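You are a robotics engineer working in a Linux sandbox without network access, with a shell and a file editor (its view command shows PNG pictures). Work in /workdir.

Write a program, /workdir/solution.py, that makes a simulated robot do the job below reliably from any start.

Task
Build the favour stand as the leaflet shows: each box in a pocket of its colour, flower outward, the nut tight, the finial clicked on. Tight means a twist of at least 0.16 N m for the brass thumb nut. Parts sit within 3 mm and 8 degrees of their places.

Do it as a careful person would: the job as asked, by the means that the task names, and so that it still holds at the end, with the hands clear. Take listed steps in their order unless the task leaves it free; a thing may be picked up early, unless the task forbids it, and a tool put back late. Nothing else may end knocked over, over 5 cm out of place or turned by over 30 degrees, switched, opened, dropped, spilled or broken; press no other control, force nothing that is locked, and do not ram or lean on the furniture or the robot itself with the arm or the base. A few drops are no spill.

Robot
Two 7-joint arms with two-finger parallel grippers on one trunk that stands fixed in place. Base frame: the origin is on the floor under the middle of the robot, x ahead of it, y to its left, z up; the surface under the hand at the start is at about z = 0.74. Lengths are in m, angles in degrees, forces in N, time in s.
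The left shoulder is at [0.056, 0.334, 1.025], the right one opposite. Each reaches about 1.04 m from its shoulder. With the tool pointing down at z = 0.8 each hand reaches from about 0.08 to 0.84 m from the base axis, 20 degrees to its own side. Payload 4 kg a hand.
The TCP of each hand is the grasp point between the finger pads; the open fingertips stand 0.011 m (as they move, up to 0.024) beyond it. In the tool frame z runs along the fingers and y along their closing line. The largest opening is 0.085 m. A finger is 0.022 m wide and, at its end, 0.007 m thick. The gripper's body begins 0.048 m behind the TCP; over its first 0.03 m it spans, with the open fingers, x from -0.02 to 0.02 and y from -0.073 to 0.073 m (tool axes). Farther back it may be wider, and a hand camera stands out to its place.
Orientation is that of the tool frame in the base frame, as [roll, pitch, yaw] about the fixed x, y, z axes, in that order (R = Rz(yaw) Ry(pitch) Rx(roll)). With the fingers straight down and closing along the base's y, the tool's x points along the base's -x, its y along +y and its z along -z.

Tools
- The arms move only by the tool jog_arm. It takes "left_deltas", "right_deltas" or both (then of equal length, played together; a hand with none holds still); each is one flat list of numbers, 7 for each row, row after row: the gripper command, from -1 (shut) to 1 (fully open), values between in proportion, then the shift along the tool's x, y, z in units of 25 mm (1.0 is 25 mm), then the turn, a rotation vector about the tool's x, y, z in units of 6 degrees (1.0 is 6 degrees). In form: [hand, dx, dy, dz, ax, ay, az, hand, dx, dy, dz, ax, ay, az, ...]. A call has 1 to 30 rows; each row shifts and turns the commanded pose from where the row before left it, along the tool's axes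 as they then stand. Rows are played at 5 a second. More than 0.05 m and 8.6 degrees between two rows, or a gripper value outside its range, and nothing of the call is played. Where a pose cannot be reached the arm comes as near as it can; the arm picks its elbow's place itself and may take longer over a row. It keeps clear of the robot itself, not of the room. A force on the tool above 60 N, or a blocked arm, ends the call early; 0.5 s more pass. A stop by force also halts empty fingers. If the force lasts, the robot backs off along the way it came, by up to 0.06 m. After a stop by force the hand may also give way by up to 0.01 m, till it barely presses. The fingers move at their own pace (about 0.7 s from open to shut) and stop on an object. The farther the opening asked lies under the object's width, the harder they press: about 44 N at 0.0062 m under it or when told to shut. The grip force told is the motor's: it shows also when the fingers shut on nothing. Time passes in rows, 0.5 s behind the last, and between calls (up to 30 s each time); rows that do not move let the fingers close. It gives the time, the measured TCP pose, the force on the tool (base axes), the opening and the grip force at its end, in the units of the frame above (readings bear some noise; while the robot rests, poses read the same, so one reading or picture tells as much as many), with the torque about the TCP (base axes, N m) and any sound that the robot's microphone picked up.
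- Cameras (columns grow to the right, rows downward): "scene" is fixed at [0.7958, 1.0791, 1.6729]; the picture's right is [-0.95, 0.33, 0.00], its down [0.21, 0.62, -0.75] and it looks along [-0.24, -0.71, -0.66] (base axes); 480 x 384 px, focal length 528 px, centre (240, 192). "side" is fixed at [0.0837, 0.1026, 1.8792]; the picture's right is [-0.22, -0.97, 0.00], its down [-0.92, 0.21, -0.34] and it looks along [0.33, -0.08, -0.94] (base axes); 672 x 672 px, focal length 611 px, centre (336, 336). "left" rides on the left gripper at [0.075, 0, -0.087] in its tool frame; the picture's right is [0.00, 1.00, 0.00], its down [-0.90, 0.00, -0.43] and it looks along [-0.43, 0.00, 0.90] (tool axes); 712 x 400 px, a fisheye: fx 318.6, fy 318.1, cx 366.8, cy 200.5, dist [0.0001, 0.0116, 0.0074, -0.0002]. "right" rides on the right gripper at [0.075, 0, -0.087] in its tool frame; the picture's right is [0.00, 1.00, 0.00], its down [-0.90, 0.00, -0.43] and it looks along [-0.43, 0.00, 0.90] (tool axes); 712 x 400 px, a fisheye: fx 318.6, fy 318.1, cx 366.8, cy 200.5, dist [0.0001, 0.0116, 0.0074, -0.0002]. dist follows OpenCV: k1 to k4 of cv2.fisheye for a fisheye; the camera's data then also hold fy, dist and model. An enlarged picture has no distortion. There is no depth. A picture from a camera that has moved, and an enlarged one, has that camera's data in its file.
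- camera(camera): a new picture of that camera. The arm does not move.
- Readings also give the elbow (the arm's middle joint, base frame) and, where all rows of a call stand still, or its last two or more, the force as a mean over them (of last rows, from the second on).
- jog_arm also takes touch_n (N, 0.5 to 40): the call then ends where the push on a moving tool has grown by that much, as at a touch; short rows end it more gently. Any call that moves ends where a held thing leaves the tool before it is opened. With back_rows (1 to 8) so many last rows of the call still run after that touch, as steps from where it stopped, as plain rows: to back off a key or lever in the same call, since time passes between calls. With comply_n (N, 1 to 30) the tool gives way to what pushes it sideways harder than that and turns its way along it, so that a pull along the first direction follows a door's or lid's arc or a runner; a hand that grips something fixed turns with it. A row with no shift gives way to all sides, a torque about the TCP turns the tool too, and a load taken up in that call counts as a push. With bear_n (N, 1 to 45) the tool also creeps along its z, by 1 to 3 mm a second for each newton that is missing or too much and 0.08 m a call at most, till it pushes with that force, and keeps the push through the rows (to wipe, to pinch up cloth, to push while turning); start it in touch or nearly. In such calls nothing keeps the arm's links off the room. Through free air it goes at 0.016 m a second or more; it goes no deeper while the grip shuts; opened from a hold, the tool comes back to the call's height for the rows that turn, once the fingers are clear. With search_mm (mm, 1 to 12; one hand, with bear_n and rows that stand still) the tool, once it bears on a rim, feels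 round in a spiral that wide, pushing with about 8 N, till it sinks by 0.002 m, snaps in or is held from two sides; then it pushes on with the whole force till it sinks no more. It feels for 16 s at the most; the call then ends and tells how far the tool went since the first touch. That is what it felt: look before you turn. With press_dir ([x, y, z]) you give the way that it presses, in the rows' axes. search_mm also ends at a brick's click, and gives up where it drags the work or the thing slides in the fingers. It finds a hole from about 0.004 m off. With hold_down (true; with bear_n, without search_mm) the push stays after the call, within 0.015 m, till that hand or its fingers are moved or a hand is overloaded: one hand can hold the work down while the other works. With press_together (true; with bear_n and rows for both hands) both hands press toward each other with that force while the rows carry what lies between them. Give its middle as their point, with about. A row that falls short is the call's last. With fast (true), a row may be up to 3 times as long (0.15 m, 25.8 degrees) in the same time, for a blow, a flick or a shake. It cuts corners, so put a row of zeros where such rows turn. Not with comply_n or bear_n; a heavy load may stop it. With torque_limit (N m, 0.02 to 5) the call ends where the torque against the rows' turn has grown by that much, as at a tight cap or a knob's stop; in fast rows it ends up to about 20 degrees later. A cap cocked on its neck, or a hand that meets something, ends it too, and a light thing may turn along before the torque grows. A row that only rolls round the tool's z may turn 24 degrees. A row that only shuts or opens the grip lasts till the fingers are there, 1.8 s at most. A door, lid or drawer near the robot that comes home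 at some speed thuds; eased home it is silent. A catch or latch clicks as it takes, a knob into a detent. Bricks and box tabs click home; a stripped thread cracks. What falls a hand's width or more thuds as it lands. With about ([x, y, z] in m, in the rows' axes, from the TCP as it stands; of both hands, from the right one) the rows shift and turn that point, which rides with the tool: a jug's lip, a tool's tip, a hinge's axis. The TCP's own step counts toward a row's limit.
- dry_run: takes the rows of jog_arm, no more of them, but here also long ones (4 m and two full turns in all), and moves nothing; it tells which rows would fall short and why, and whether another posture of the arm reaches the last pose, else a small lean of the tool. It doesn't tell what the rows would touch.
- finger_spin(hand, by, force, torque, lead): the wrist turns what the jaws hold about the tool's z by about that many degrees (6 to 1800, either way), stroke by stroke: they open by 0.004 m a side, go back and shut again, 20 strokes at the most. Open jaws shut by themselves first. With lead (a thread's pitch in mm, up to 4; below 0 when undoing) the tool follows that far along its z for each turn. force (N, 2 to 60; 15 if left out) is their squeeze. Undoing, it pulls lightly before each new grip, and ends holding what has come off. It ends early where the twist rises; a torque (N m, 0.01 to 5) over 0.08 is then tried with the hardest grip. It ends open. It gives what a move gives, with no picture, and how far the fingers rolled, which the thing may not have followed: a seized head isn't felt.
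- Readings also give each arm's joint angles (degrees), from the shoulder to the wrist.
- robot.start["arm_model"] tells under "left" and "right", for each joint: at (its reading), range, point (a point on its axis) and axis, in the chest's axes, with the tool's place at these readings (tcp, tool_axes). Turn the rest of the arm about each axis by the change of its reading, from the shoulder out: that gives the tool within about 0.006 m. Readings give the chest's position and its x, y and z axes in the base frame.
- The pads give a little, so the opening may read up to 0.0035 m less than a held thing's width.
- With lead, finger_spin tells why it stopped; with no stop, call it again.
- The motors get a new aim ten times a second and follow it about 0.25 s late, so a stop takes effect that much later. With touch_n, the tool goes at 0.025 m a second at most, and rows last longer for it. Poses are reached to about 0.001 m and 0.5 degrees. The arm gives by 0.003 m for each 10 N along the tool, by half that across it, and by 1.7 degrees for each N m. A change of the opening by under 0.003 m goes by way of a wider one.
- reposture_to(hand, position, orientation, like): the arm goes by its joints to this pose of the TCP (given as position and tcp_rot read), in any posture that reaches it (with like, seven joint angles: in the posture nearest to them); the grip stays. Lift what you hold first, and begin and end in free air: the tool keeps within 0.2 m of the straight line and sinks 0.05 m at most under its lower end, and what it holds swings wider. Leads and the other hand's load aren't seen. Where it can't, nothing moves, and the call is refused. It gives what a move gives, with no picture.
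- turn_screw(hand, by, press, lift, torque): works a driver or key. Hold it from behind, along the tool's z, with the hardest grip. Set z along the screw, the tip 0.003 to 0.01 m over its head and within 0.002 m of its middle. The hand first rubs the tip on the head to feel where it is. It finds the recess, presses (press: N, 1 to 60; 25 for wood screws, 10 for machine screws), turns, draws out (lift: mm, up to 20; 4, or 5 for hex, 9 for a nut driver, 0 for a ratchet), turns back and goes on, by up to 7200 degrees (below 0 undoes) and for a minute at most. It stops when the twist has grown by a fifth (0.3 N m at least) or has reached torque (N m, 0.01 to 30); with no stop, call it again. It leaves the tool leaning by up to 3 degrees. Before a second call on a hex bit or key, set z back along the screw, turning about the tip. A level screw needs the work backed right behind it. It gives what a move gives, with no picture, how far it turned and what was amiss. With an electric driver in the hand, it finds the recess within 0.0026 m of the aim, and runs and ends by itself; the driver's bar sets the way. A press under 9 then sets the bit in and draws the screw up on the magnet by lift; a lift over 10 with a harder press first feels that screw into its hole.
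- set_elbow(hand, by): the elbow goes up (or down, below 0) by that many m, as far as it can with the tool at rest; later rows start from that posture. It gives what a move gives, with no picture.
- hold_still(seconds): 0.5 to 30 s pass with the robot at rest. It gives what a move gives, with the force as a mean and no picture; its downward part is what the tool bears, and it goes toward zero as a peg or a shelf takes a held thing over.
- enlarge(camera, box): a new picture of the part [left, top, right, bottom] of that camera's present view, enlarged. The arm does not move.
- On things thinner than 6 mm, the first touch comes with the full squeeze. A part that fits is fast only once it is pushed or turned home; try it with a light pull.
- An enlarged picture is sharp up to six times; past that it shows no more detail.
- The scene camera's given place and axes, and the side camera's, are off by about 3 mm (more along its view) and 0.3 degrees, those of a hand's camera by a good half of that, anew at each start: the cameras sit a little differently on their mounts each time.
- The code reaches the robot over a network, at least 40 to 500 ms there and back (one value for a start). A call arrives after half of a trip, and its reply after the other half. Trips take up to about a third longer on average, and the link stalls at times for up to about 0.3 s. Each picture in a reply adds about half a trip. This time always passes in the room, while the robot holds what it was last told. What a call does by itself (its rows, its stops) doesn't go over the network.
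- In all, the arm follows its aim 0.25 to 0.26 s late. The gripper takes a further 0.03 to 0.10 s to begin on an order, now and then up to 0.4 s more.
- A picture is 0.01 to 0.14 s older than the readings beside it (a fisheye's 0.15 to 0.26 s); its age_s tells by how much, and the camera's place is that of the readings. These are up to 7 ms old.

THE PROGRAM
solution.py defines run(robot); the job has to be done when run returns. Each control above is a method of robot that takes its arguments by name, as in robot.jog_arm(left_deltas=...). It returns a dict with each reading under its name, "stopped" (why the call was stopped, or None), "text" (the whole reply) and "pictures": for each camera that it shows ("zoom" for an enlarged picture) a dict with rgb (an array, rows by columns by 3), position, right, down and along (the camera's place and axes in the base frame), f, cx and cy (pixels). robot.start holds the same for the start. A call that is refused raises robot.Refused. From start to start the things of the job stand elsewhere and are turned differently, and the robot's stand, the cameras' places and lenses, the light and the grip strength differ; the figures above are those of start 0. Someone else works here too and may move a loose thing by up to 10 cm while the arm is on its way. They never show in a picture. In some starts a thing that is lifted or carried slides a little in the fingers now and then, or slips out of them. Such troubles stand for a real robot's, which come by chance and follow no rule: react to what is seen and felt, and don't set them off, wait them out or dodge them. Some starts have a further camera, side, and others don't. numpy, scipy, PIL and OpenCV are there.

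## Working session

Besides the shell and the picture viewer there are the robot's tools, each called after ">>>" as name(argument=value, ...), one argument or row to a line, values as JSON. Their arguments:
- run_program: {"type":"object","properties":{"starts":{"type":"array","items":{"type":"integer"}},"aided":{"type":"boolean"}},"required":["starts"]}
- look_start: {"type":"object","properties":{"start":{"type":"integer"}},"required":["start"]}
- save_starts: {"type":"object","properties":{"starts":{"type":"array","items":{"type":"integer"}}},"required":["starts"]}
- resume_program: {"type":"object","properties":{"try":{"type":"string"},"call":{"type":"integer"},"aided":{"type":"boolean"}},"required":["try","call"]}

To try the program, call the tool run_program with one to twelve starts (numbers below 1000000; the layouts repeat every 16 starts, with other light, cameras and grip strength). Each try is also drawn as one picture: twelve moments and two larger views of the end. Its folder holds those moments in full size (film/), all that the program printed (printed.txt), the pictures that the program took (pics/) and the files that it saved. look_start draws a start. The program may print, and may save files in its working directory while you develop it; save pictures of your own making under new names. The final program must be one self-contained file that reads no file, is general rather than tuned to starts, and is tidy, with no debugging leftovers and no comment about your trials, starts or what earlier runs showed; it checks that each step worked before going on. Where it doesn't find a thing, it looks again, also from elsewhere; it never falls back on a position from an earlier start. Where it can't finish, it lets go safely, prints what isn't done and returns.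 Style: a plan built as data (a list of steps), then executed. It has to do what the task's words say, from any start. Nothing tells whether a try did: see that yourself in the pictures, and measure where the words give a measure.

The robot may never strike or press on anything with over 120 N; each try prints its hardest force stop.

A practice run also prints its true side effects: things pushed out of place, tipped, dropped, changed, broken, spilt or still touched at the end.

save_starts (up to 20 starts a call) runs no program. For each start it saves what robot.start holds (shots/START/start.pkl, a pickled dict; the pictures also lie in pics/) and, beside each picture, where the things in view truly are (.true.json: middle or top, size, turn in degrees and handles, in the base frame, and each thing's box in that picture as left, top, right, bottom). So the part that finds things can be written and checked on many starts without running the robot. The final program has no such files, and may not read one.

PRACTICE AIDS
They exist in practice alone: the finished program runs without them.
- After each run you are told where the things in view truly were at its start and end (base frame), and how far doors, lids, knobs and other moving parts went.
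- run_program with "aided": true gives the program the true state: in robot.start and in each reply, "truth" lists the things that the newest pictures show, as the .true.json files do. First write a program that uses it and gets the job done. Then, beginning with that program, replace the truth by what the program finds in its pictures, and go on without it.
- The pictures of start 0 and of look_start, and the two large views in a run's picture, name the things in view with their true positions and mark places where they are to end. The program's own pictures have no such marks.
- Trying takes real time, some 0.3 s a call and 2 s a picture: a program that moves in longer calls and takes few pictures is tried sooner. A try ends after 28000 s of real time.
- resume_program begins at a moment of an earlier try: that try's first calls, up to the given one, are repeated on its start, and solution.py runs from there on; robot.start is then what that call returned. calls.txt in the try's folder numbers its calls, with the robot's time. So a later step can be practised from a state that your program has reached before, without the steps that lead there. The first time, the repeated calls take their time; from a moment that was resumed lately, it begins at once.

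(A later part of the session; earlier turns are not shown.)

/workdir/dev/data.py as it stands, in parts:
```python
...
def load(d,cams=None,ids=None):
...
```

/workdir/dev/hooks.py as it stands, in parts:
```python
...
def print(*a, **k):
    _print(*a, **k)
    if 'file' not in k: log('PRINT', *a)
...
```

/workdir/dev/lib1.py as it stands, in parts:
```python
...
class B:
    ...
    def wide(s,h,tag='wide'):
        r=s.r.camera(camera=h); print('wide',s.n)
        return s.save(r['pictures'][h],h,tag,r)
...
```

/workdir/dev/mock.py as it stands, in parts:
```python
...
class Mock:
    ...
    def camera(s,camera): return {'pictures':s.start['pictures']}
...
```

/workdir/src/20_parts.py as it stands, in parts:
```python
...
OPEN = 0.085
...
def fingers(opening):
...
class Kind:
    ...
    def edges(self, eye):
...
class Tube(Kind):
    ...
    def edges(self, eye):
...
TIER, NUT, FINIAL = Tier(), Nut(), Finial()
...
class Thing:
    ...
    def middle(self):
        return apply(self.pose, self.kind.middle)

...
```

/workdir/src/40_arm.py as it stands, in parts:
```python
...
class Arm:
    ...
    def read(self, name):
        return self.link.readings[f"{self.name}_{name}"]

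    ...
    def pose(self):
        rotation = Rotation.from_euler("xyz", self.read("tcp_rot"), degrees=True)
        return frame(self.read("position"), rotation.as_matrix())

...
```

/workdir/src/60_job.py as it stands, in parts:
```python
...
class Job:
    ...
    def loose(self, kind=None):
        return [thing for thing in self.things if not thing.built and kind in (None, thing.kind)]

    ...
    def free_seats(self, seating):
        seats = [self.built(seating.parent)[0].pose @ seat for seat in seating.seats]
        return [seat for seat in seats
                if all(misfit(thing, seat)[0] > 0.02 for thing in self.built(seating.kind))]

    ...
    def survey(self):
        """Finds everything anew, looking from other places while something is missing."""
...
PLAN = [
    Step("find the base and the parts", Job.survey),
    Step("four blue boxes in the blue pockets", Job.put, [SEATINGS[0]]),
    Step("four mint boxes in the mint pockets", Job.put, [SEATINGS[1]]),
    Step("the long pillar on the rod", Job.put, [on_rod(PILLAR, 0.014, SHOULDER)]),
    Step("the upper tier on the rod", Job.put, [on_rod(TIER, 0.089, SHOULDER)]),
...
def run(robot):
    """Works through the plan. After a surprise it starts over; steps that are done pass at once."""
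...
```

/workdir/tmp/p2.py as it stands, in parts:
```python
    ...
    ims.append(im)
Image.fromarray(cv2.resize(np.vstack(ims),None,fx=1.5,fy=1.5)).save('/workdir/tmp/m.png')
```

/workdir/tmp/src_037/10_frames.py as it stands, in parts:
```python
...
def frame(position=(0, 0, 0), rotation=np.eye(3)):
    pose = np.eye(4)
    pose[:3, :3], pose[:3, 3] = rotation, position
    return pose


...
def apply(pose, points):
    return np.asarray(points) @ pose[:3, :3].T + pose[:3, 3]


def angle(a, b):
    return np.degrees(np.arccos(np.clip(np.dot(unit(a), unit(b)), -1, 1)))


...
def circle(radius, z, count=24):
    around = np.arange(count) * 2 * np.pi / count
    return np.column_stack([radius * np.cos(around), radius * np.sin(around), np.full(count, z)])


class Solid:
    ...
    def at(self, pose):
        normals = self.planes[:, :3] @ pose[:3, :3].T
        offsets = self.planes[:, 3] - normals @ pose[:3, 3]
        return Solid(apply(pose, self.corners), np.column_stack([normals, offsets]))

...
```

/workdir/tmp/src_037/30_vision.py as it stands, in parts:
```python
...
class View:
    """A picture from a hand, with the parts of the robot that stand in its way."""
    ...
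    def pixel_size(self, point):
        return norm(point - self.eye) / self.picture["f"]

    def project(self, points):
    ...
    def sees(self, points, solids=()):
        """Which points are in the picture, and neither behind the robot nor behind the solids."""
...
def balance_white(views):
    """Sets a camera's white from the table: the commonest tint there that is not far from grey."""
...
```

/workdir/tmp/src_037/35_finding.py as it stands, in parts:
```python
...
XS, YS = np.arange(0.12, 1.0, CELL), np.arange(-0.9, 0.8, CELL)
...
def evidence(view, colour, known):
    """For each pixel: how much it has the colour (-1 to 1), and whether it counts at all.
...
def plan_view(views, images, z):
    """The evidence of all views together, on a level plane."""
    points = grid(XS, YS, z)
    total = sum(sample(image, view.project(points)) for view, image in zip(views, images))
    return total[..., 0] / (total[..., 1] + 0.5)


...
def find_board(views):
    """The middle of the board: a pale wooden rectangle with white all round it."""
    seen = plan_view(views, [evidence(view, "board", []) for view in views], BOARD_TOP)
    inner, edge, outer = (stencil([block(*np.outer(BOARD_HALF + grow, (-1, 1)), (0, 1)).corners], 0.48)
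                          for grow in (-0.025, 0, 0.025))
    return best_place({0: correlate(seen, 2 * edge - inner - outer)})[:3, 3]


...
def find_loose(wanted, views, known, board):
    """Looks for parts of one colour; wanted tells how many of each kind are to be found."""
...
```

```bash
cd /workdir && cat dev/rs.py dev/mock.py | cut -c1-220; cat dev/py; cat dev/droptest.py | cut -c1-220
```

```text
"""re-run a survey offline: rs.py RUN first last [colour]"""
from data import *
import data
def survey_views(run,a,b):
    zs=[zload(run,i) for i in range(a,b+1)]
    try: st=zload(run,b+1)
    except Exception: st=zs[-1]
    cams={}
    for h in ('left','right'):
        cams[h]=mkview(dict(next(z for z in zs if z['hand']==h),state=st['state'])).camera
    V=[mkview(z,cams,a+i) for i,z in enumerate(zs) if 'circle' not in z['tag']]
    things=state_things(st); stand=[t for t in things if t.built]; board=st['state']['board']
    area=board
    return V,stand,area,things,board
def desc(t): return f'{t.kind.name}{t.middle.round(4)}t{angle(t.pose[:3,2],[0,0,1]):.0f}'
if __name__=='__main__':
    V,stand,area,things,board=survey_views(sys.argv[1],int(sys.argv[2]),int(sys.argv[3]))
    colour=sys.argv[4]
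    _r=data.refit
    def refit2(t,views,*a):
        r=_r(t,views,*a); print('  ',desc(t),'->',desc(r[0]),round(r[1],2)); return r
    data.refit=refit2
    known=stand+[t for t in things if not t.built and t.kind.colour!=colour]
    print([desc(t) for t in find_loose({k:c for k,c in KIT.items() if k.colour==colour and not any(t.kind is k for t in known if c==1)},V,known,area)])
"""Kinematic stand-in for the robot, to test planning without pictures."""
exec(open('/workdir/dev/data.py').read())
class Refused(Exception): pass
class Mock:
    Refused=Refused
    def __init__(s,n): s.start=pickle.load(open(f'/workdir/shots/{n}/start.pkl','rb')); s.t=0; s.calls=0
    def set(s,a,q,P=None):
        Ps,E=a.forward([q]); P=Ps[0] if P is None else P; h=a.name; s.calls+=1
        return {h+'_position':P[:3,3].tolist(),h+'_tcp_rot':Rotation.from_matrix(P[:3,:3]).as_euler('xyz',degrees=True).tolist(),h+'_joint angles':list(q),h+'_elbow':E[0],'stopped':None,'t':s.t,'heard':'snap'}
    def arm(s,h): return next(a for a in s.job.arms if a.name==h)
    def reposture_to(s,hand,position,orientation,like):
        a=s.arm(hand); s.t+=1+abs(np.array(like)-a.joints).max()/20
        P=frame(position,Rotation.from_euler('xyz',orientation,degrees=True).as_matrix()); e=norm(a.forward([like])[0][0][:3,3]-position)
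        if e>0.002: print('   !! exact ik error',e,np.round(like))
        return s.set(a,np.array(like),P)
    def jog_arm(s,**k):
        h='left' if 'left_deltas' in k else 'right'; a=s.arm(h); P=a.pose; q=a.joints; rows=np.reshape(k[h+'_deltas'],(-1,7))
        assert len(rows)<=30
        for r in rows:
            assert norm(r[1:4])<=2 and (norm(r[4:])<=1.43 or (norm(r[1:6])==0 and abs(r[6])<=4)),r
            P=P@twist([*r[1:4]*0.025,*np.radians(r[4:]*6)])
            if r[1:].any(): q=a.exact(q,P)
        e=norm(a.forward([q])[0][0][:3,3]-P[:3,3])
        if e>0.002: print('   !! jog out of reach',e,np.round(q))
        s.t+=0.9+0.2*len(rows); out=s.set(a,q,P); w=(rows[-1,0]+1)*0.0425; g=getattr(s,'part',{}).get(h,0)
        out[h+'_gripper_width']=max(w,g); out[h+'_gripper_force']=10*(g>w); return out
    def finger_spin(s,**k): s.t+=170; return {'stopped':'x'}
    def hold_still(s,**k): return {'stopped':None}|{h+'_ft_torque':[0,0,.3*(s.arm(h).opening==0)] for h in ('left','right')}
    def camera(s,camera): return {'pictures':s.start['pictures']}
    def enlarge(s,camera,box): return {'pictures':{'zoom':s.start['pictures'][camera]}}
#!/bin/bash
PYTHONPATH=$PYTHONPATH:/workdir/dev exec python "$@"
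"""droptest.py KIND first last: random landings of a dropped part, planned through with the mock"""
import sys; ARG=sys.argv[1:]; sys.argv=sys.argv[:1]+[a for a in ARG if a=='-v']
__name__='x'
exec(open('/workdir/dev/plantest.py').read())
def settle(t,a,*r): return t,a
STEP_OF={'blue':1,'mint':2,'pillar':3,'tier':4,'collar':5,'nut':6,'pink':8,'finial':9}
def staged(n,k):
    m,j=setup(n); j.notes=[]
    for step in PLAN[1:k]:
        if step.action is Job.put:
            s=step.arguments[0]
            for seat in j.free_seats(s):
                t=j.loose(s.kind)[0]; t.pose=seat; t.built=True
    return m,j
def top_at(j,pts):
    base=j.built(BASE)[0].pose[:3,3]
    on=norm(pts[:,:2]-base[:2],axis=1)<0.131
    board=np.all(abs(pts[:,:2]-j.board[:2])<BOARD_HALF,axis=1)
    return np.where(on,0.762,np.where(board,BOARD_TOP,TABLE_TOP))
def land(j,t,rng):
    kind=t.kind; base=j.built(BASE)[0].pose[:3,3]; others=[s for o in j.others(t) for s in (o.solids if o.kind is not BASE else o.solids[1:])]
    rests={'box':[np.eye(4)]*3+[turn('y',110),turn('y',-110),turn('x',90)],'pillar':[turn('y',90)],'collar':[turn('y',90)]*2+[np.eye(4)],'nut':[np.eye(4),NUT.rests[1]],'finial':FINIAL.rests,'tier':[np.eye(4)]}[kind.name.
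    src=t.middle
    for _ in range(500):
        R=turn('z',rng.uniform(0,360))@rests[rng.integers(len(rests))]
        xy=src[:2]+rng.uniform(0,0.9)*(base[:2]-src[:2])+rng.normal(0,0.06,2)
        if not(-0.19<xy[0]-j.board[0]<0.33 and abs(xy[1]-j.board[1])<0.6): continue
        def at(xy):
            P=frame([*xy,0])@R@frame(-kind.middle); sk=apply(P,kind.skin); tops=top_at(j,sk)
            P=shift(z=(tops-sk[:,2]).max())@P; sk=apply(P,kind.skin)
            ok=top_at(j,apply(P,kind.middle)[None])[0]==tops.max()
            return P,min(min(s.distance(sk).min() for s in others+j.room[2:]),0.05),ok
        P,g,ok=at(xy)
        if g<0.0005 or not ok: continue
        if rng.random()<0.6:
            d=unit(np.append(rng.normal(size=2),0))[:2]
            for _ in range(60):
                P2,g2,ok2=at(xy+0.002*d)
                if g2<0.0005 or not ok2: break
                xy=xy+0.002*d; P,g=P2,g2
        t.pose=P; return g,round(angle(P[:3,2],[0,0,1]))
name=ARG[0]; bad=0
for seed in (range(int(ARG[1]),int(ARG[2])) if ',' not in ARG[1] else map(int,filter(None,ARG[1].split(',')))):
    rng=np.random.default_rng(seed); n=seed%16; k=STEP_OF[name]; m,j=staged(n,k); s=PLAN[k].arguments[0]
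    for seat in j.free_seats(s)[1:]:
        t=j.loose(s.kind)[rng.integers(len(j.loose(s.kind)))]; t.pose=seat; t.built=True
    t=j.loose(s.kind)[0]; g,tilt=land(j,t,rng); t0=time.process_time(); mid=t.middle
    near=min(j.others(t),key=lambda o:min(x.distance(apply(t.pose,t.kind.skin)).min() for x in (o.solids if o.kind is not BASE else o.solids[1:])))
    for tr in range(4):
        try: j.put(s); res=''; break
        except Surprise as e:
            res='FAIL '+str(e)[:30]; j.notes.append('!')
            if 'free way' not in res: break
    bad+=bool(res)
    if res or len(j.notes)>2 or VERB: print(seed,name,(mid-[*j.board[:2],0]).round(3),'r',round(norm((mid-j.built(BASE)[0].middle)[:2]),3),'tilt',tilt,'gap',round(g*1e3),near.kind.name,int(near.built),' '.join(j.notes),r
print(name,'bad',bad)
```

```bash
cd /workdir && head -30 dev/data.py | cut -c1-200; cat > dev/replay.py <<'E'
"""rebuilds the views and the first survey of a run of the final build"""
import sys,glob,json,os,pickle,time
exec(''.join(open(f).read() for f in sorted(glob.glob('/workdir/src/[0-9]*.py'))))
np.set_printoptions(precision=4,suppress=True,linewidth=200)
def desc(t): return f'{t.kind.name}{t.middle.round(4)}t{angle(t.pose[:3,2],[0,0,1]):.0f}'
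class Replay:
    def __init__(s,run):
        n=int(run.split('start')[1]); s.start=pickle.load(open(f'/workdir/shots/{n}/start.pkl','rb')); s.job=j=Job(s)
        s.mount={a.name:a.camera.mount.copy() for a in j.arms}; s.pics={}; hand=None
        for f in sorted(glob.glob(f'/workdir/runs/{run}/pics/*.png'),key=lambda f:int(os.path.basename(f).split('_')[0])):
            i,c=os.path.basename(f)[:-4].split('_'); 
            if int(i)==0: continue
            hand=hand if c=='zoom' else c; s.pics[int(i)]=(f,c,hand)
        ids=sorted(s.pics); wide=[]
        for i in ids:
            if s.pics[i][1]=='zoom': break
            wide.append(i)
        zooms=list(itertools.takewhile(lambda i:s.pics[i][1]=='zoom',ids[len(wide):]))
        V=[]
        for i in wide[:2]:
            v=s.view(i); a=next(a for a in j.arms if a.camera is v.camera); own=[a.first_view,v]; balance_white(own); V+=own
        j.board=find_board(V); V=s.first=[s.view(i) for i in wide[2:14]]
        j.sweep=lambda o:V
        # the circle's zooms: right hand first
        cut=next((k for k in range(1,len(zooms)) if zooms[k]-zooms[k-1]>0 and k==3),len(zooms))
        j.circle_stand=lambda a:[s.view(i,a.name) for i in (zooms[:cut] if a.name=='right' else zooms[cut:])] if len(zooms)==6 else []
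        j.survey()
    def view(s,i,hand=None,width=OPEN):
        f,c,h=s.pics[i]; h=hand or h; d=json.load(open(f[:-4]+'.json')); d['rgb']=cv2.imread(f)[...,::-1].copy()
        a=next(a for a in s.job.arms if a.name==h)
        u,_,v=np.linalg.svd(np.column_stack([d[k] for k in('right','down','along')])); tool=frame(d['position'],u@v)@inv(s.mount[h])
        v=View(d,a.camera,tool,[x.at(tool) for x in fingers(width)]); v.id=i; return v
    def sweeps(s):
        """runs of wide pictures taken from high up"""
        out,cur=[],[]
        for i in sorted(s.pics):
            f,c,h=s.pics[i]; z=json.load(open(f[:-4]+'.json'))['position'][2]
            if c!='zoom' and z>1.09: cur.append(i)
            else:
                if len(cur)>=8: out.append(cur)
                cur=[]
        return out+[cur]*(len(cur)>=8)
    def stage(s,k):
        j=s.job
        for step in PLAN[1:k]:
            if step.action is Job.put:
                x=step.arguments[0]
                for seat in j.free_seats(x):
                    t=j.loose(x.kind)[0]; t.pose=seat; t.built=True
def overlay(v,things,centre,half=0.05,n=330):
    p=v.project(centre); r=half/v.pixel_size(centre); k=n/(2*r)
    M=np.array([[k,0,n/2-k*p[0]],[0,k,n/2-k*p[1]]]); im=cv2.warpAffine(v.picture['rgb'][...,::-1].copy(),M,(n,n),flags=cv2.INTER_CUBIC)
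    for t in things:
        for e in t.kind.edges(apply(inv(t.pose),v.eye)):
            if len(e.points):
                for q in v.project(apply(t.pose,e.points))@M[:,:2].T+M[:,2]: cv2.circle(im,tuple(int(x) for x in q),1,(0,255,0),-1)
    cv2.putText(im,str(getattr(v,'id','')),(3,15),0,0.5,(0,255,255),1); return im
def sheet(tiles,cols=4):
    tiles=tiles+[0*tiles[0]]*(-len(tiles)%cols); cv2.imwrite('/workdir/tmp/m.png',np.vstack([np.hstack(tiles[i:i+cols]) for i in range(0,len(tiles),cols)]))
E
cat > tmp/a1.py <<'E'
exec(open('/workdir/dev/replay.py').read())
R=Replay('044_start4002'); j=R.job; print(j.board,[desc(t) for t in j.loose() if not isinstance(t.kind,Box)])
S=R.sweeps(); print([(x[0],x[-1],len(x)) for x in S])
R.stage(6); V=[R.view(i) for i in S[-1][-12:]]
_id=identify
def identify(kinds,centre,*a):
    r=_id(kinds,centre,*a); print('   id',centre,r[0] and desc(r[0]),r[1]); return r
known=[t for t in j.things if t.kind is not NUT]
print([desc(t) for t in find_loose({NUT:1},V,known,j.board)])
images=[evidence(v,'brass',known) for v in V]
for z in (0.748,0.76):
    vo=cv2.GaussianBlur(plan_view(V,images,z),(0,0),1.8); w=vo*((abs(XS-0.27)<0.08)[:,None]&(abs(YS+0.38)<0.1)); r,c=np.unravel_index(w.argmax(),w.shape); print(z,XS[r],YS[c],w.max())
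c=np.array([XS[r],YS[c],0.755]); sheet([overlay(v,[],c,0.05,250) for v in V if v.sees(c[None])[0]],5)
E
dev/py tmp/a1.py
```

```text
import sys,pickle,glob,time,json; sys.path.insert(0,'/workdir/dev')
from vz import *
for f in sorted(glob.glob('/workdir/src/[1-6]*.py')): exec(compile(open(f).read(),f,'exec'))
KINDS={k.name:k for k in KIT}
import os
def zload(d,i): return dict(pickle.load(open(f'/workdir/runs/{d}/z{i:03d}.pkl','rb')),run=d)
def newcam(mount,white): c=Camera.__new__(Camera); c.mount=mount; c.white=white; c.dazzled=False; return c
def recal(run):
    """new-style cameras and base for an old run"""
    f=f'/workdir/tmp/cal/{run}.pkl'
    if not os.path.exists(f):
        Z=[zload(run,i) for i in range(23) if os.path.exists(f'/workdir/runs/{run}/z{i:03d}.pkl')]
        cams={z['hand']:Camera(z,z['tcp']) for z in Z[:2]}
        V=[mkview(z,cams) for z in Z[2:] if 'sweep' in z['tag'] or 'circle' in z['tag'] or 'survey' in z['tag']]
        wide=[v for v in V if 'circle' not in v.tag]
        for h in cams: balance_white([v for v in wide if v.hand==h])
        base=find_plate(BASE,wide,[],[BOARD_TOP]); base.pose[2,3]=BOARD_TOP; calibrate(base,V)
        pickle.dump(({h:(c.mount,c.white) for h,c in cams.items()},base.pose),open(f,'wb'))
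    cams,base=pickle.load(open(f,'rb')); return {h:newcam(*c) for h,c in cams.items()},base
def mkview(z,cams=None,i=0):
    h=z['hand']
    if cams is None:
        a=z['state']['arms'][h]
        if norm(a['mount'][:3,3])>0.05: c=newcam(a['mount'],a['white'])
        elif os.path.exists(f"/workdir/runs/{z['run']}/z000.pkl"): c=recal(z['run'])[0][h]
        else: c=newcam(Camera(z,z['tcp']).mount@a['mount'],a['white'])
    else: c=cams[h]
    if z.get('run','').endswith('start43') and h=='right': c.dazzled=True
    if z.get('state') and 'dazzled' in z['state']['arms'][h]: c.dazzled=z['state']['arms'][h]['dazzled']
    v=View(z,c,z['tcp'],[s.at(z['tcp']) for s in fingers(z['width'])]); v.tag=z['tag']; v.hand=h; v.id=i; return v
[0.448 0.04  0.   ] ['upper tier[ 0.621  -0.2429  0.7608]t5', 'nut[ 0.2561 -0.3304  0.747 ]t0', 'finial[ 0.2997 -0.2585  0.7633]t0', 'long pillar[ 0.3369 -0.3298  0.7854]t0', 'short collar[ 0.4339 -0.3809  0.7678]t0']
[(3, 37, 14), (285, 665, 180)]
   id [ 0.244 -0.4    0.76 ] None 0
[]
0.748 0.2440000000000001 -0.3999999999999996 0.024208033
0.76 0.12 -0.9 -0.0
```

View /workdir/tmp/m.png

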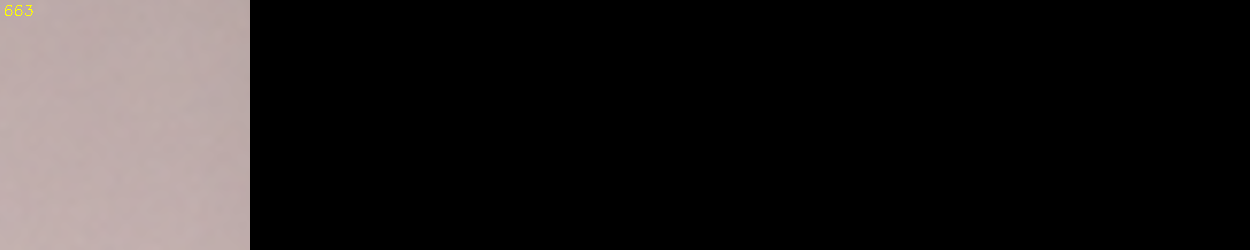

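```bash
cd /workdir; wc -l src/*; cat dev/replay.py; cat src/60_job*
```

```text
   127 src/10_frames.py
   287 src/20_parts.py
   265 src/30_vision.py
   305 src/35_finding.py
   262 src/40_arm.py
   136 src/50_planning.py
   717 src/60_job.py
  2099 total
"""rebuilds the views and the first survey of a run of the final build"""
import sys,glob,json,os,pickle,time
exec(''.join(open(f).read() for f in sorted(glob.glob('/workdir/src/[0-9]*.py'))))
np.set_printoptions(precision=4,suppress=True,linewidth=200)
def desc(t): return f'{t.kind.name}{t.middle.round(4)}t{angle(t.pose[:3,2],[0,0,1]):.0f}'
class Replay:
    def __init__(s,run):
        n=int(run.split('start')[1]); s.start=pickle.load(open(f'/workdir/shots/{n}/start.pkl','rb')); s.job=j=Job(s)
        s.mount={a.name:a.camera.mount.copy() for a in j.arms}; s.pics={}; hand=None
        for f in sorted(glob.glob(f'/workdir/runs/{run}/pics/*.png'),key=lambda f:int(os.path.basename(f).split('_')[0])):
            i,c=os.path.basename(f)[:-4].split('_'); 
            if int(i)==0: continue
            hand=hand if c=='zoom' else c; s.pics[int(i)]=(f,c,hand)
        ids=sorted(s.pics); wide=[]
        for i in ids:
            if s.pics[i][1]=='zoom': break
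            wide.append(i)
        zooms=list(itertools.takewhile(lambda i:s.pics[i][1]=='zoom',ids[len(wide):]))
        V=[]
        for i in wide[:2]:
            v=s.view(i); a=next(a for a in j.arms if a.camera is v.camera); own=[a.first_view,v]; balance_white(own); V+=own
        j.board=find_board(V); V=s.first=[s.view(i) for i in wide[2:14]]
        j.sweep=lambda o:V
        # the circle's zooms: right hand first
        cut=next((k for k in range(1,len(zooms)) if zooms[k]-zooms[k-1]>0 and k==3),len(zooms))
        j.circle_stand=lambda a:[s.view(i,a.name) for i in (zooms[:cut] if a.name=='right' else zooms[cut:])] if len(zooms)==6 else []
        j.survey()
    def view(s,i,hand=None,width=OPEN):
        f,c,h=s.pics[i]; h=hand or h; d=json.load(open(f[:-4]+'.json')); d['rgb']=cv2.imread(f)[...,::-1].copy()
        a=next(a for a in s.job.arms if a.name==h)
        u,_,v=np.linalg.svd(np.column_stack([d[k] for k in('right','down','along')])); tool=frame(d['position'],u@v)@inv(s.mount[h])
        v=View(d,a.camera,tool,[x.at(tool) for x in fingers(width)]); v.id=i; return v
    def sweeps(s):
        """runs of wide pictures taken from high up"""
        out,cur=[],[]
        for i in sorted(s.pics):
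            f,c,h=s.pics[i]; z=json.load(open(f[:-4]+'.json'))['position'][2]
            if c!='zoom' and z>1.09: cur.append(i)
            else:
                if len(cur)>=8: out.append(cur)
                cur=[]
        return out+[cur]*(len(cur)>=8)
    def stage(s,k):
        j=s.job
        for step in PLAN[1:k]:
            if step.action is Job.put:
                x=step.arguments[0]
                for seat in j.free_seats(x):
                    t=j.loose(x.kind)[0]; t.pose=seat; t.built=True
def overlay(v,things,centre,half=0.05,n=330):
    p=v.project(centre); r=half/v.pixel_size(centre); k=n/(2*r)
    M=np.array([[k,0,n/2-k*p[0]],[0,k,n/2-k*p[1]]]); im=cv2.warpAffine(v.picture['rgb'][...,::-1].copy(),M,(n,n),flags=cv2.INTER_CUBIC)
    for t in things:
        for e in t.kind.edges(apply(inv(t.pose),v.eye)):
            if len(e.points):
                for q in v.project(apply(t.pose,e.points))@M[:,:2].T+M[:,2]: cv2.circle(im,tuple(int(x) for x in q),1,(0,255,0),-1)
    cv2.putText(im,str(getattr(v,'id','')),(3,15),0,0.5,(0,255,255),1); return im
def sheet(tiles,cols=4):
    tiles=tiles+[0*tiles[0]]*(-len(tiles)%cols); cv2.imwrite('/workdir/tmp/m.png',np.vstack([np.hstack(tiles[i:i+cols]) for i in range(0,len(tiles),cols)]))
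# ---------------------------------------------------------------------------- the job

# Where the parts of a kind go: their poses on the parent part; how far above them they first meet
# what they fit into; from how far above they are brought down; and how far above they may be let go.
Seating = namedtuple("Seating", "kind parent seats mouth rise slack")

# Survey poses of the left hand: offset from the board's middle, height, and forward tilt.
SURVEY = [((-0.05, 0.44), 1.05, 5), ((0.11, 0.42), 1.05, 25), ((0.1, 0.27), 1.07, 45),
          ((0.04, 0.08), 1.07, 50), ((-0.03, 0.16), 1.05, 10)]
OTHER_VIEWS = [(0.05, 0.07), (-0.06, -0.07), (0.06, -0.05), (-0.04, 0.08), (0.1, 0)]  # shifts of these


def looking_down(x, y, z, tilt):
    return shift(x, y, z) @ turn("z", 180) @ DOWN @ turn("y", tilt)


def furniture(board):
    """The table and what stands round it, placed by the board."""
    far, high = 2.0, (0.5, 2.0)
    around = [block((-far, far), (-far, far), (0.5, TABLE_TOP)),
              block(*np.outer(BOARD_HALF + 0.004, (-1, 1)), (0.7, BOARD_TOP)),
              block((-far, far), (-far, -0.68), high),
              block((0.59, far), (-far, far), high),
              block((-0.1, far), (0.7, far), (0.5, 0.95)),
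              block((0.32, far), (0.34, far), (1.05, 2.0)),
              block((0.32, far), (-far, -0.34), (1.05, 2.0))]
    return [solid.at(frame(board)) for solid in around]


def leaflet_solid(pose):
    """The room that the leaflet and its prop take up."""
    height = 0.27
    side = [(-0.01, 0), (0.2, 0), (LEAFLET_LEAN * height - 0.01, height), (0.2, height)]
    return Solid([(x, y, TABLE_TOP + z) for x, z in side for y in (-0.235, 0.235)]).at(pose)


def misfit(thing, seat):
    """How far a thing is from a seat, in metres and in degrees."""
    kind, poses = thing.kind, [thing.pose @ flip for flip in thing.kind.flips]
    if kind.is_round:
        tilt = min(angle(pose[:3, 2], seat[:3, 2]) for pose in poses)
    else:
        tilt = min(norm(rotation_between(thing.pose @ yaw, seat)) for yaw in kind.turns)
    return norm(thing.middle - apply(seat, kind.middle)), tilt


def is_seated(thing, seat, leeway=1.0):
    distance, tilt = misfit(thing, seat)
    if not isinstance(thing.kind, Box):  # the rod centres it
        return distance < 0.005 and tilt < 7
    return distance < 0.003 * leeway and tilt < 7 * leeway


def laid(pick, rest):
    """The pose in which a picked part lies with its middle over the origin; with no rest, as it lay."""
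    kind = pick.thing.kind
    attitudes = [pick.thing.pose @ pick.symmetry] if rest is None else [rest @ yaw for yaw in yaws(180)]
    attitude = min(attitudes, key=lambda attitude: (attitude @ pick.grasp.pose)[2, 2])
    lowest = apply(attitude, kind.skin)[:, 2].min()
    return frame(-np.append(apply(attitude, kind.middle)[:2], lowest)) @ attitude


def is_astray(thing, base):
    """Whether a loose thing has come to lie on the stand."""
    return norm((thing.middle - base.middle)[:2]) < 0.15


class Job:
    def __init__(self, robot):
        self.link = Link(robot)
        self.arms = [Arm(self.link, "left"), Arm(self.link, "right")]
        self.trunk = [block((-0.1, 0.17), (-0.48, 0.48), (0.5, 0.747)),
                      block((0.02, 0.1), (-0.04, 0.04), (0.7, 2.0))]
        self.trunk += [lathe((0.05, 0.7), (0.05, 1.06), count=8).at(frame(arm.shoulder * [1, 1, 0]))
                       for arm in self.arms]
        # Till the room has been seen, the hands stay high and near.
        self.room = [block((-2, 2), (-2, 2), (0.5, 0.94)), block((0.7, 2), (-2, 2), (0.5, 2)),
                     block((-2, 2), (-2, -0.58), (0.5, 2))]
        self.board, self.things, self.parking_room = None, [], {}
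        self.up_to_date, self.twist = False, 0.0
        self.other_views = itertools.cycle(OTHER_VIEWS)
        self.attempts = Counter()  # with each arm and grasp, since a part last went in
        self.doubted = []  # the places where a close look did not bear out the survey

    # -- what is where

    def built(self, kind=None):
        return [thing for thing in self.things if thing.built and kind in (None, thing.kind)]

    def loose(self, kind=None):
        return [thing for thing in self.things if not thing.built and kind in (None, thing.kind)]

    @property
    def progress(self):
        return len(self.built()) + (self.twist >= TIGHT)

    def others(self, *things):
        return [thing for thing in self.things if thing not in things]

    def obstacles(self, arm, *ignored):
        """All that an arm has to keep clear of, with the other arm parked."""
        things = [solid for thing in self.others(arm.load, *ignored) for solid in thing.solids]
        return self.room + self.trunk + things + self.parking_room[self.other(arm).name]

    def other(self, arm):
        return self.arms[arm is self.arms[0]]

    def free_seats(self, seating):
        seats = [self.built(seating.parent)[0].pose @ seat for seat in seating.seats]
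        return [seat for seat in seats
                if all(misfit(thing, seat)[0] > 0.02 for thing in self.built(seating.kind))]

    # -- getting about

    def travel(self, arm, way, solids=None):
        if solids is None:
            self.park(self.other(arm))
            solids = self.obstacles(arm)
        goal = arm.exact(way.joints, way.pose)
        for stop in route(arm, goal, solids)[:-1]:
            arm.swing(stop)
        arm.swing(goal, way.pose)

    def visit(self, arm, pose):
        """Takes a hand to a pose, if it can get there."""
        way = reach(arm, [pose], arm.width, self.obstacles(arm))
        if way:
            self.travel(arm, way)
        return way

    def park(self, arm):
        if not arm.parked:
            solids = self.room + self.trunk + self.other(arm).solids
            solids += [solid for thing in self.others(arm.load) for solid in thing.solids]
            pose = looking_down(0.36, 0.36 * arm.side, 1.07, 25)
            self.travel(arm, reach(arm, [pose], arm.width, self.room), solids)
            arm.parked, arm.home, self.parking_room[arm.name] = True, [arm.joints], arm.solids

    # -- looking

    def snapshot(self, arm, *zoom):
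        view = arm.look(*zoom)
        view.screen += arm.load.solids if arm.load else []
        return view

    def first_look(self):
        """Parks the hands, and learns the cameras' white and where the table stands."""
        views = []
        for arm in sorted(self.arms, key=lambda arm: -abs(arm.pose[1, 3])):
            self.park(arm)
            own = [arm.first_view, arm.look()]
            balance_white(own)
            views += own
        self.board = find_board(views)
        self.room = furniture(self.board) + [block((self.board[0] + 0.26, 2), (-2, 2), (0.5, 1.02))]

    def sweep(self, offset):
        """Wide views of the whole table from both hands."""
        views = []
        for arm in sorted(self.arms, key=lambda arm: arm.parked):
            for (x, y), z, tilt in SURVEY:
                x, y = self.board[:2] + offset + [x, y * arm.side]
                if self.visit(arm, looking_down(x, y, z, tilt)):
                    if not arm.load and arm.opening < OPEN:
                        arm.grip(OPEN)
                    views.append(self.snapshot(arm))
            self.park(arm)
            views.append(self.snapshot(arm))
        return views

    def circle_stand(self, arm):
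        """Close views of the stand, with the camera on different sides of it."""
        centre, views = self.built(BASE)[0].pose[:3, 3], []
        x, y = (centre - arm.shoulder)[:2]
        lean = turn("z", np.degrees(np.arctan2(y, x))) @ turn("y", -np.clip(100 * np.hypot(x, y) - 50, 0, 25))
        for roll in (260, 180, 100):
            pose = frame(centre + [0, 0, 0.035]) @ lean @ turn("z", roll) @ DOWN @ shift(z=-0.235)
            if self.visit(arm, pose):
                views.append(self.snapshot(arm, centre + [0, 0, 0.02], 0.14))
        return views

    def fit_stand(self, parts, views, play, reaches=COARSE):
        """Fits parts of the stand as one body that slides on the board."""
        return fit(parts, views, self.others(*parts), parts[0].pose,
                   (play, play, 1e-5), (0.001, 0.001, 1000 * play), reaches)

    def find_stand(self, views):
        """Finds the base, and moves along with it what has been built on it."""
        stand = self.built()
        result = stand and self.fit_stand(stand, views, 0.003)
        if result and result.support > 0.65:
            self.move_stand(result.motion)
        elif not (base := find_plate(BASE, views, [], [BOARD_TOP])):
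            return False
        elif stand:
            pose = min((base.pose @ yaw for yaw in BASE.turns),
                       key=lambda pose: norm(rotation_between(pose, stand[0].pose)))
            pose[2, 3] = stand[0].pose[2, 3]
            self.move_stand(pose @ inv(stand[0].pose))
            self.move_stand(self.fit_stand(stand, views, 0.005).motion)
        else:
            base.built, base.pose[2, 3], self.things = True, BOARD_TOP, [base]
            calibrate(base, views + [view for arm in self.arms[::-1] for view in self.circle_stand(arm)])
        if self.built(TIER):
            self.follow_stand(views, TIER)
        return True

    def move_stand(self, motion, but=()):
        """Moves what has been built, unless that is by no more than the pictures may err."""
        base = self.built(BASE)[0].pose
        if norm((motion @ base - base)[:3, 3]) > 0.0025 or norm(rotation_between(motion @ base, base)) > 1.5:
            for thing in self.others(*but):
                thing.pose = motion @ thing.pose if thing.built else thing.pose

    def survey(self):
        """Finds everything anew, looking from other places while something is missing."""
        if self.up_to_date:
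            return
        if self.board is None:
            self.first_look()
        views, held = [], [arm.load for arm in self.arms if arm.load]
        for offset in itertools.chain([(0, 0)], itertools.islice(self.other_views, 2)):
            views = views[-12:] + self.sweep(offset)
            if not self.things:
                for arm in self.arms:
                    balance_white([view for view in views if view.camera is arm.camera])
                self.board = find_board(views)
                self.room = furniture(self.board) + [leaflet_solid(find_leaflet(views, self.board))]
            if self.find_stand(views):
                stand = [thing for thing in self.built() if not self.is_gone(thing, views)]
                self.things = stand + held + find_parts(views, stand + held, self.board)
                self.up_to_date = True
                if len(self.things) == sum(KIT.values()):
                    return
        if not self.up_to_date:
            raise Surprise("the base was not found")

    def is_gone(self, thing, views):
        if isinstance(thing.kind, Plate):
            return False
        share = colour_share(thing, views, self.others(thing))
        return share is not None and share < 0.2

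    def follow_stand(self, views, parent=BASE):
        """Checks on the stand and follows it if it has shifted a little; the tier has play on the rod."""
        parts = self.built(TIER) + self.built(PINK) if parent is TIER else self.built()
        result = self.fit_stand(parts, views, 0.002, COARSE[1:])
< truncated lines 316-493 >
...look(thing.middle, kind.radius + 0.015)
        views = [view if is_astray(thing, self.built(BASE)[0]) else veiled(view, backdrops(kind, others))]
        believed = Thing(kind, thing.pose @ pick.symmetry)
        seen, agreed = refit(believed, views, others, (0.004, 0.004, 0.001), (3, 3, 8))
        if agreed < 0.6:  # the wide search may have caught on what lies behind it
            seen, agreed = max((seen, agreed), refit(believed, views, others, [0.0015] * 3, (1.5, 1.5, 8), FINE),
                               key=itemgetter(1))
        if agreed < 0.6:
            self.doubt(thing, firmly=agreed < 0.4)
        seen = settle(seen, agreed, views, others, self.board)[0]
        same = not isinstance(kind, Box) or face_flower(seen, [view], others)
        thing.pose, tool = seen.pose, seen.pose @ pick.grasp.pose
        return same and reach(arm, [tool @ BACK_OFF, tool], pick.opening, self.obstacles(arm, thing))

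    def pick_up(self, pick):
        arm, thing, kind = pick.arm, pick.thing, pick.thing.kind
        tool = thing.pose @ pick.grasp.pose
        arm.glide(tool @ shift(z=-0.04))
        if arm.glide(tool, touch_n=5)["stopped"]:
            arm.glide(arm.pose @ BACK_OFF)
            raise Surprise(f"the fingers met something beside the {kind.name}")
        arm.grip(pick.grasp.width - kind.squeeze)
        if not arm.gripping or abs(arm.width - pick.grasp.width) > 0.004:
            arm.grip(pick.opening)
            arm.glide(arm.pose @ BACK_OFF)
            raise Surprise(f"the fingers did not close on the {kind.name} as expected")
        # The pads have centred the part between them.
        error = inv(tool) @ arm.pose
        arm.load, arm.hold = thing, shift(-error[0, 3], 0, -error[2, 3]) @ inv(pick.grasp.pose)
        base = self.built(BASE)[0].pose
        outward, rise = (thing.middle - base[:3, 3]) * [1, 1, 0], 0.06
        if norm(outward) < 0.015:  # it is on the rod
            rise = max(rise, base[2, 3] + STUD_TOP + 0.02 - thing.pose[2, 3])
        elif norm(outward) < kind.radius + 0.02:  # it could catch on what is on the rod
            arm.glide(frame(0.004 * unit(outward) + [0, 0, 0.002]) @ arm.pose)
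        arm.glide(shift(z=rise) @ arm.pose)

    def let_go(self, arm):
        arm.load = None
        arm.grip(arm.width + 0.011)
        arm.glide(arm.pose @ BACK_OFF)

    def set_aside(self, arm, target=None):
        """Sets the load down on the board."""
        thing = arm.load
        place = target is not None and plan_lay(arm, arm.hold, arm.width, target, self.obstacles(arm))
        if not place:
            grasp = Grasp(inv(arm.hold), arm.width, 0)
            relay = self.plan_relay(thing, [Pick(0, arm, thing, np.eye(4), grasp, None, None)])
            place = relay and plan_lay(arm, arm.hold, arm.width, relay[1], self.obstacles(arm))
        if place:
            self.travel(arm, place.reach)
            self.check_load(arm)
        else:
            self.park(arm)
        in_place = place and norm(rotation_between(thing.pose, place.target)) < 25
        self.set_down(arm, shift(z=-0.012) @ place.target @ inv(arm.hold) if in_place else None)

    def set_down(self, arm, goal=None):
        """Lowers the load till it touches, straight down unless there is a goal, and lets go."""
        if goal is None:
            goal = shift(z=TABLE_TOP - 0.003 - apply(arm.pose, arm.skin)[:, 2].min()) @ arm.aim
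        arm.glide(goal, slow=0.018, touch_n=3)
        self.let_go(arm)

    def seat_load(self, arm, seating, seat):
        """Brings the load to a seat and lowers it home; gives False if it would not go."""
        kind, thing, parent = seating.kind, arm.load, self.built(seating.parent)[0]
        place = plan_place(arm, arm.hold, arm.width, [seat @ yaw for yaw in kind.turns],
                           seating.rise, self.obstacles(arm))
        if not place:
            return False
        on_parent, lookout = inv(parent.pose) @ place.target, self.lookout(arm, place.reach)
        self.travel(arm, lookout)
        for attempt in range(3):
            self.follow_stand([arm.look()], seating.parent)
            target = parent.pose @ on_parent
            if not (self.check_load(arm) and norm(rotation_between(thing.pose, target)) < 30
                    and plan_place(arm, arm.hold, arm.width, [target], seating.rise, self.obstacles(arm))):
                return False
            above = shift(z=seating.rise) @ target @ inv(arm.hold)
            arm.glide(above)
            if self.lower(arm, seating, target, insist=attempt > 0):
                return True
            arm.glide(shift(z=(above - arm.pose)[2, 3]) @ arm.pose)
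            arm.glide(lookout.pose)
        return False

    def lower(self, arm, seating, target, insist):
        """Lowers the load, feeling for the way in if it stops short of its seat."""
        def height():
            return arm.load.pose[2, 3] - target[2, 3]

        def is_stopped_above(level, slow):
            return arm.glide(shift(z=level) @ target @ inv(arm.hold), slow=slow, touch_n=4)["stopped"]

        if seating.mouth > 0.015 and is_stopped_above(seating.mouth - 0.006, 0.012):
            arm.feel_in(6)
            if height() > seating.mouth - 0.003 or norm((arm.load.pose - target)[:2, 3]) > 0.007:
                return False
            target = shift(*(arm.load.pose - target)[:2, 3]) @ target
        if seating.kind is FINIAL:
            clicks = self.link.clicks
            is_stopped_above(-0.003, 0.016)
            if self.link.clicks == clicks:
                arm.feel_in(12)
            return self.link.clicks > clicks or self.resists_pull(arm)
        while True:  # a part that rubs on the rod goes on from where the hand has given way
            before = height()
            is_stopped_above(-0.004, 0.014)
            if height() < seating.slack or before - height() < 0.002:
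                break
            target = shift(*(arm.load.pose - target)[:2, 3]) @ target
        if insist and seating.slack <= height() < seating.mouth:
            arm.feel_in(5)
        return height() < seating.slack

    def resists_pull(self, arm):
        step = [*(0.0003 * arm.pose[2, :3]), 0, 0, 0]
        return bool(arm.jog([step] * 20, touch_n=2.5)["stopped"]) and arm.read("contact_force")[2] < -1

    def confirm(self, arm, thing, seating):
        """Looks whether a part that has been let go sits in its seat."""
        kind = thing.kind
        seat = min(self.free_seats(seating), key=lambda seat: misfit(thing, seat)[0])
        view = arm.look() if isinstance(kind, (Box, Plate)) else arm.look(thing.middle, kind.radius + 0.015)
        guess = Thing(kind, shift(*(seat - thing.pose)[:3, 3]) @ thing.pose, built=True)
        play = ((0.002, 0.002, 0.001), (3, 3, 4)) if isinstance(kind, Box) else ((0.0007, 0.0007, 0.001), (1, 1, 4))
        seen, agreed = refit(guess, [view], self.others(thing), *play, COARSE[1:])
        if agreed > 0.5 and is_seated(seen, seat):
            thing.pose, thing.built = seen.pose, True
        elif kind is FINIAL:  # it has been heard or felt to hold
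            thing.built = True
        else:
            raise Surprise(f"the {kind.name} does not sit in its place")

    # -- the steps

    def adopt(self, things, seating, leeway):
        """Counts those of the things as built that lie in a seat as they are; a finial needs its click."""
        for thing in things:
            if thing.kind is seating.kind and thing.kind is not FINIAL:
                thing.built = any(is_seated(thing, seat, leeway) for seat in self.free_seats(seating))
        return any(thing.built for thing in things)

    def put(self, seating):
        """Fills all seats of a seating."""
        for arm in self.arms:
            if arm.load:
                self.set_aside(arm)
        self.adopt(self.loose(), seating, leeway=0.5)
        for _ in range(6 * len(seating.seats)):
            if not self.free_seats(seating):
                return
            pick, target, is_seat = self.choose(seating)
            self.attempts[pick.arm, id(pick.grasp)] += 1
            if not self.examine(pick) or self.adopt([pick.thing], seating, leeway=0.8):
                continue
            self.pick_up(pick)
            if not is_seat:
                self.set_aside(pick.arm, target)
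            elif self.seat_load(pick.arm, seating, target):
                self.let_go(pick.arm)
                self.confirm(pick.arm, pick.thing, seating)
                pick.arm.shunned.clear()
                self.attempts.clear()
            else:
                raise Surprise(f"the {seating.kind.name} did not go in")
        if self.free_seats(seating):
            raise Surprise(f"the {seating.kind.name} would not go into its place")

    def tighten(self):
        """Spins the nut down with the fingers, then measures its twist."""
        if self.twist >= TIGHT:
            return
        nut, base, grasp = self.built(NUT)[0], self.built(BASE)[0], NUT.grasps[0]
        height = max(nut.middle[2] - NUT.middle[2] - base.pose[2, 3], NUT_HOME)
        targets = [base.pose @ shift(z=height) @ yaw for yaw in NUT.turns]
        places = [(plan_place(arm, inv(grasp.pose), 0.04, targets, 0.04, self.obstacles(arm, nut)), arm)
                  for arm in self.arms]
        place, arm = min((pair for pair in places if pair[0]), default=(None, None),
                         key=lambda pair: pair[0].cost + 5 * pair[1].parked)
        if not place:
            raise Surprise("no hand gets at the nut")
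        on_base = inv(base.pose) @ place.target
        self.travel(arm, place.reach)
        arm.grip(0.045)
        self.follow_stand([arm.look()], TIER)
        unloaded = arm.torque()
        if arm.glide(base.pose @ on_base @ grasp.pose, touch_n=5)["stopped"]:
            raise Surprise("the fingers met something beside the nut")
        for _ in range(10):
            if arm.act("finger_spin", hand=arm.name, by=1800, lead=1, torque=TIGHT)["stopped"]:
                was_tight = self.twist >= TIGHT  # a weak grip may not get it any firmer
                self.twist = max(self.twist, arm.try_twist(unloaded))
                if was_tight or self.twist >= FIRM or arm.width < grasp.width - 0.004:
                    break
        arm.grip(0.045)
        arm.glide(arm.pose @ BACK_OFF)
        home = base.pose @ shift(z=NUT_HOME)
        seen, agreed = refit(Thing(NUT, home), [arm.look(home[:3, 3], 0.035)], self.others(nut),
                             (0.0005, 0.0005, 0.004), (1, 1, 1))
        nut.pose = seen.pose
        if agreed < 0.5 or abs(nut.middle[2] - NUT.middle[2] - home[2, 3]) > 0.0045 or self.twist < TIGHT:
            self.twist = 0.0
            raise Surprise("the nut is not down and tight")
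        print(f"The nut holds a twist of {self.twist:.2f} N m.")

    def inspect(self):
        """Looks over the finished stand from all sides; this leaves the hands parked."""
        views = self.sweep((0, 0))
        self.find_stand(views)
        for seating in SEATINGS:
            seats = [self.built(seating.parent)[0].pose @ seat for seat in seating.seats]
            for box in self.built(seating.kind):
                box.pose, others = min(seats, key=lambda seat: misfit(box, seat)[0]), self.others(box)
                result = fit([box], views, others, frame(box.middle), [0.001] * 3, [1.5] * 3, FINE)
                box.built = (result.count < 20 or result.support > 0.55) and face_flower(box, views, others)
        for thing in self.built(FINIAL):
            thing.built = not self.is_gone(thing, views)
        if self.loose():
            raise Surprise(f"a {self.loose()[0].kind.name} does not sit in its place")

    def recover(self):
        """Takes the hands up and away from the work after a surprise, and sets down what they hold."""
        self.up_to_date = False
        for arm in self.arms:
            if not (arm.parked or arm.load):  # what lay between its fingers may be anywhere now
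                self.things = [thing for thing in self.things
                               if thing.built or norm(thing.middle - arm.pose[:3, 3]) > 0.06]
                arm.grip(min(arm.width + 0.011, OPEN))
                arm.glide(shift(z=np.clip(0.97 - arm.pose[2, 3], 0, 0.04)) @ arm.pose)
            elif arm.load:
                with suppress(Surprise):
                    self.set_aside(arm)

    def give_up(self):
        """Puts down what is held and takes the hands clear, as far as that can be done."""
        self.recover()
        for arm in self.arms:
            with suppress(Surprise):
                if arm.load:
                    self.set_down(arm)
                self.park(arm)


def in_pockets(kind, plate):
    return Seating(kind, plate, [pose for colour, pose in plate.pockets if colour == kind.colour],
                   mouth=0.006, rise=0.065, slack=0.0025)


def on_rod(kind, height, meets):
    return Seating(kind, BASE, [shift(z=height)], mouth=meets - height, rise=STUD_TOP + 0.02 - height,
                   slack=0.003 if kind is NUT else 0.012)


SEATINGS = [in_pockets(BLUE, BASE), in_pockets(MINT, BASE), in_pockets(PINK, TIER)]
Step = namedtuple("Step", "words action arguments", defaults=[()])
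PLAN = [
    Step("find the base and the parts", Job.survey),
    Step("four blue boxes in the blue pockets", Job.put, [SEATINGS[0]]),
    Step("four mint boxes in the mint pockets", Job.put, [SEATINGS[1]]),
    Step("the long pillar on the rod", Job.put, [on_rod(PILLAR, 0.014, SHOULDER)]),
    Step("the upper tier on the rod", Job.put, [on_rod(TIER, 0.089, SHOULDER)]),
    Step("the short collar on the rod", Job.put, [on_rod(COLLAR, 0.115, SHOULDER)]),
    Step("the nut on the stud", Job.put, [on_rod(NUT, 0.1635, STUD_TOP)]),
    Step("the nut tight", Job.tighten),
    Step("four pink boxes in the pink pockets", Job.put, [SEATINGS[2]]),
    Step("the finial clicked on", Job.put, [on_rod(FINIAL, 0.172, STUD_TOP)]),
    Step("a last look, and the hands clear", Job.inspect),
]
PATIENCE = 6  # so many surprises in a row, with nothing gained between them, end the job


def run(robot):
    """Works through the plan. After a surprise it starts over; steps that are done pass at once."""
    job, done, progress, setbacks = Job(robot), set(), 0, 0
    while setbacks < PATIENCE:
        try:
            if setbacks:
                job.recover()
            for step in PLAN:
                done.discard(step.words)
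                step.action(job, *step.arguments)
                done.add(step.words)
            print("The favour stand is built.")
            return
        except Surprise as surprise:
            print(f"Looking again: {surprise}.")
            setbacks = 1 if job.progress > progress else setbacks + 1
            progress = max(progress, job.progress)
    job.give_up()
    print("Not done: " + "; ".join(step.words for step in PLAN if step.words not in done) + ".")
```

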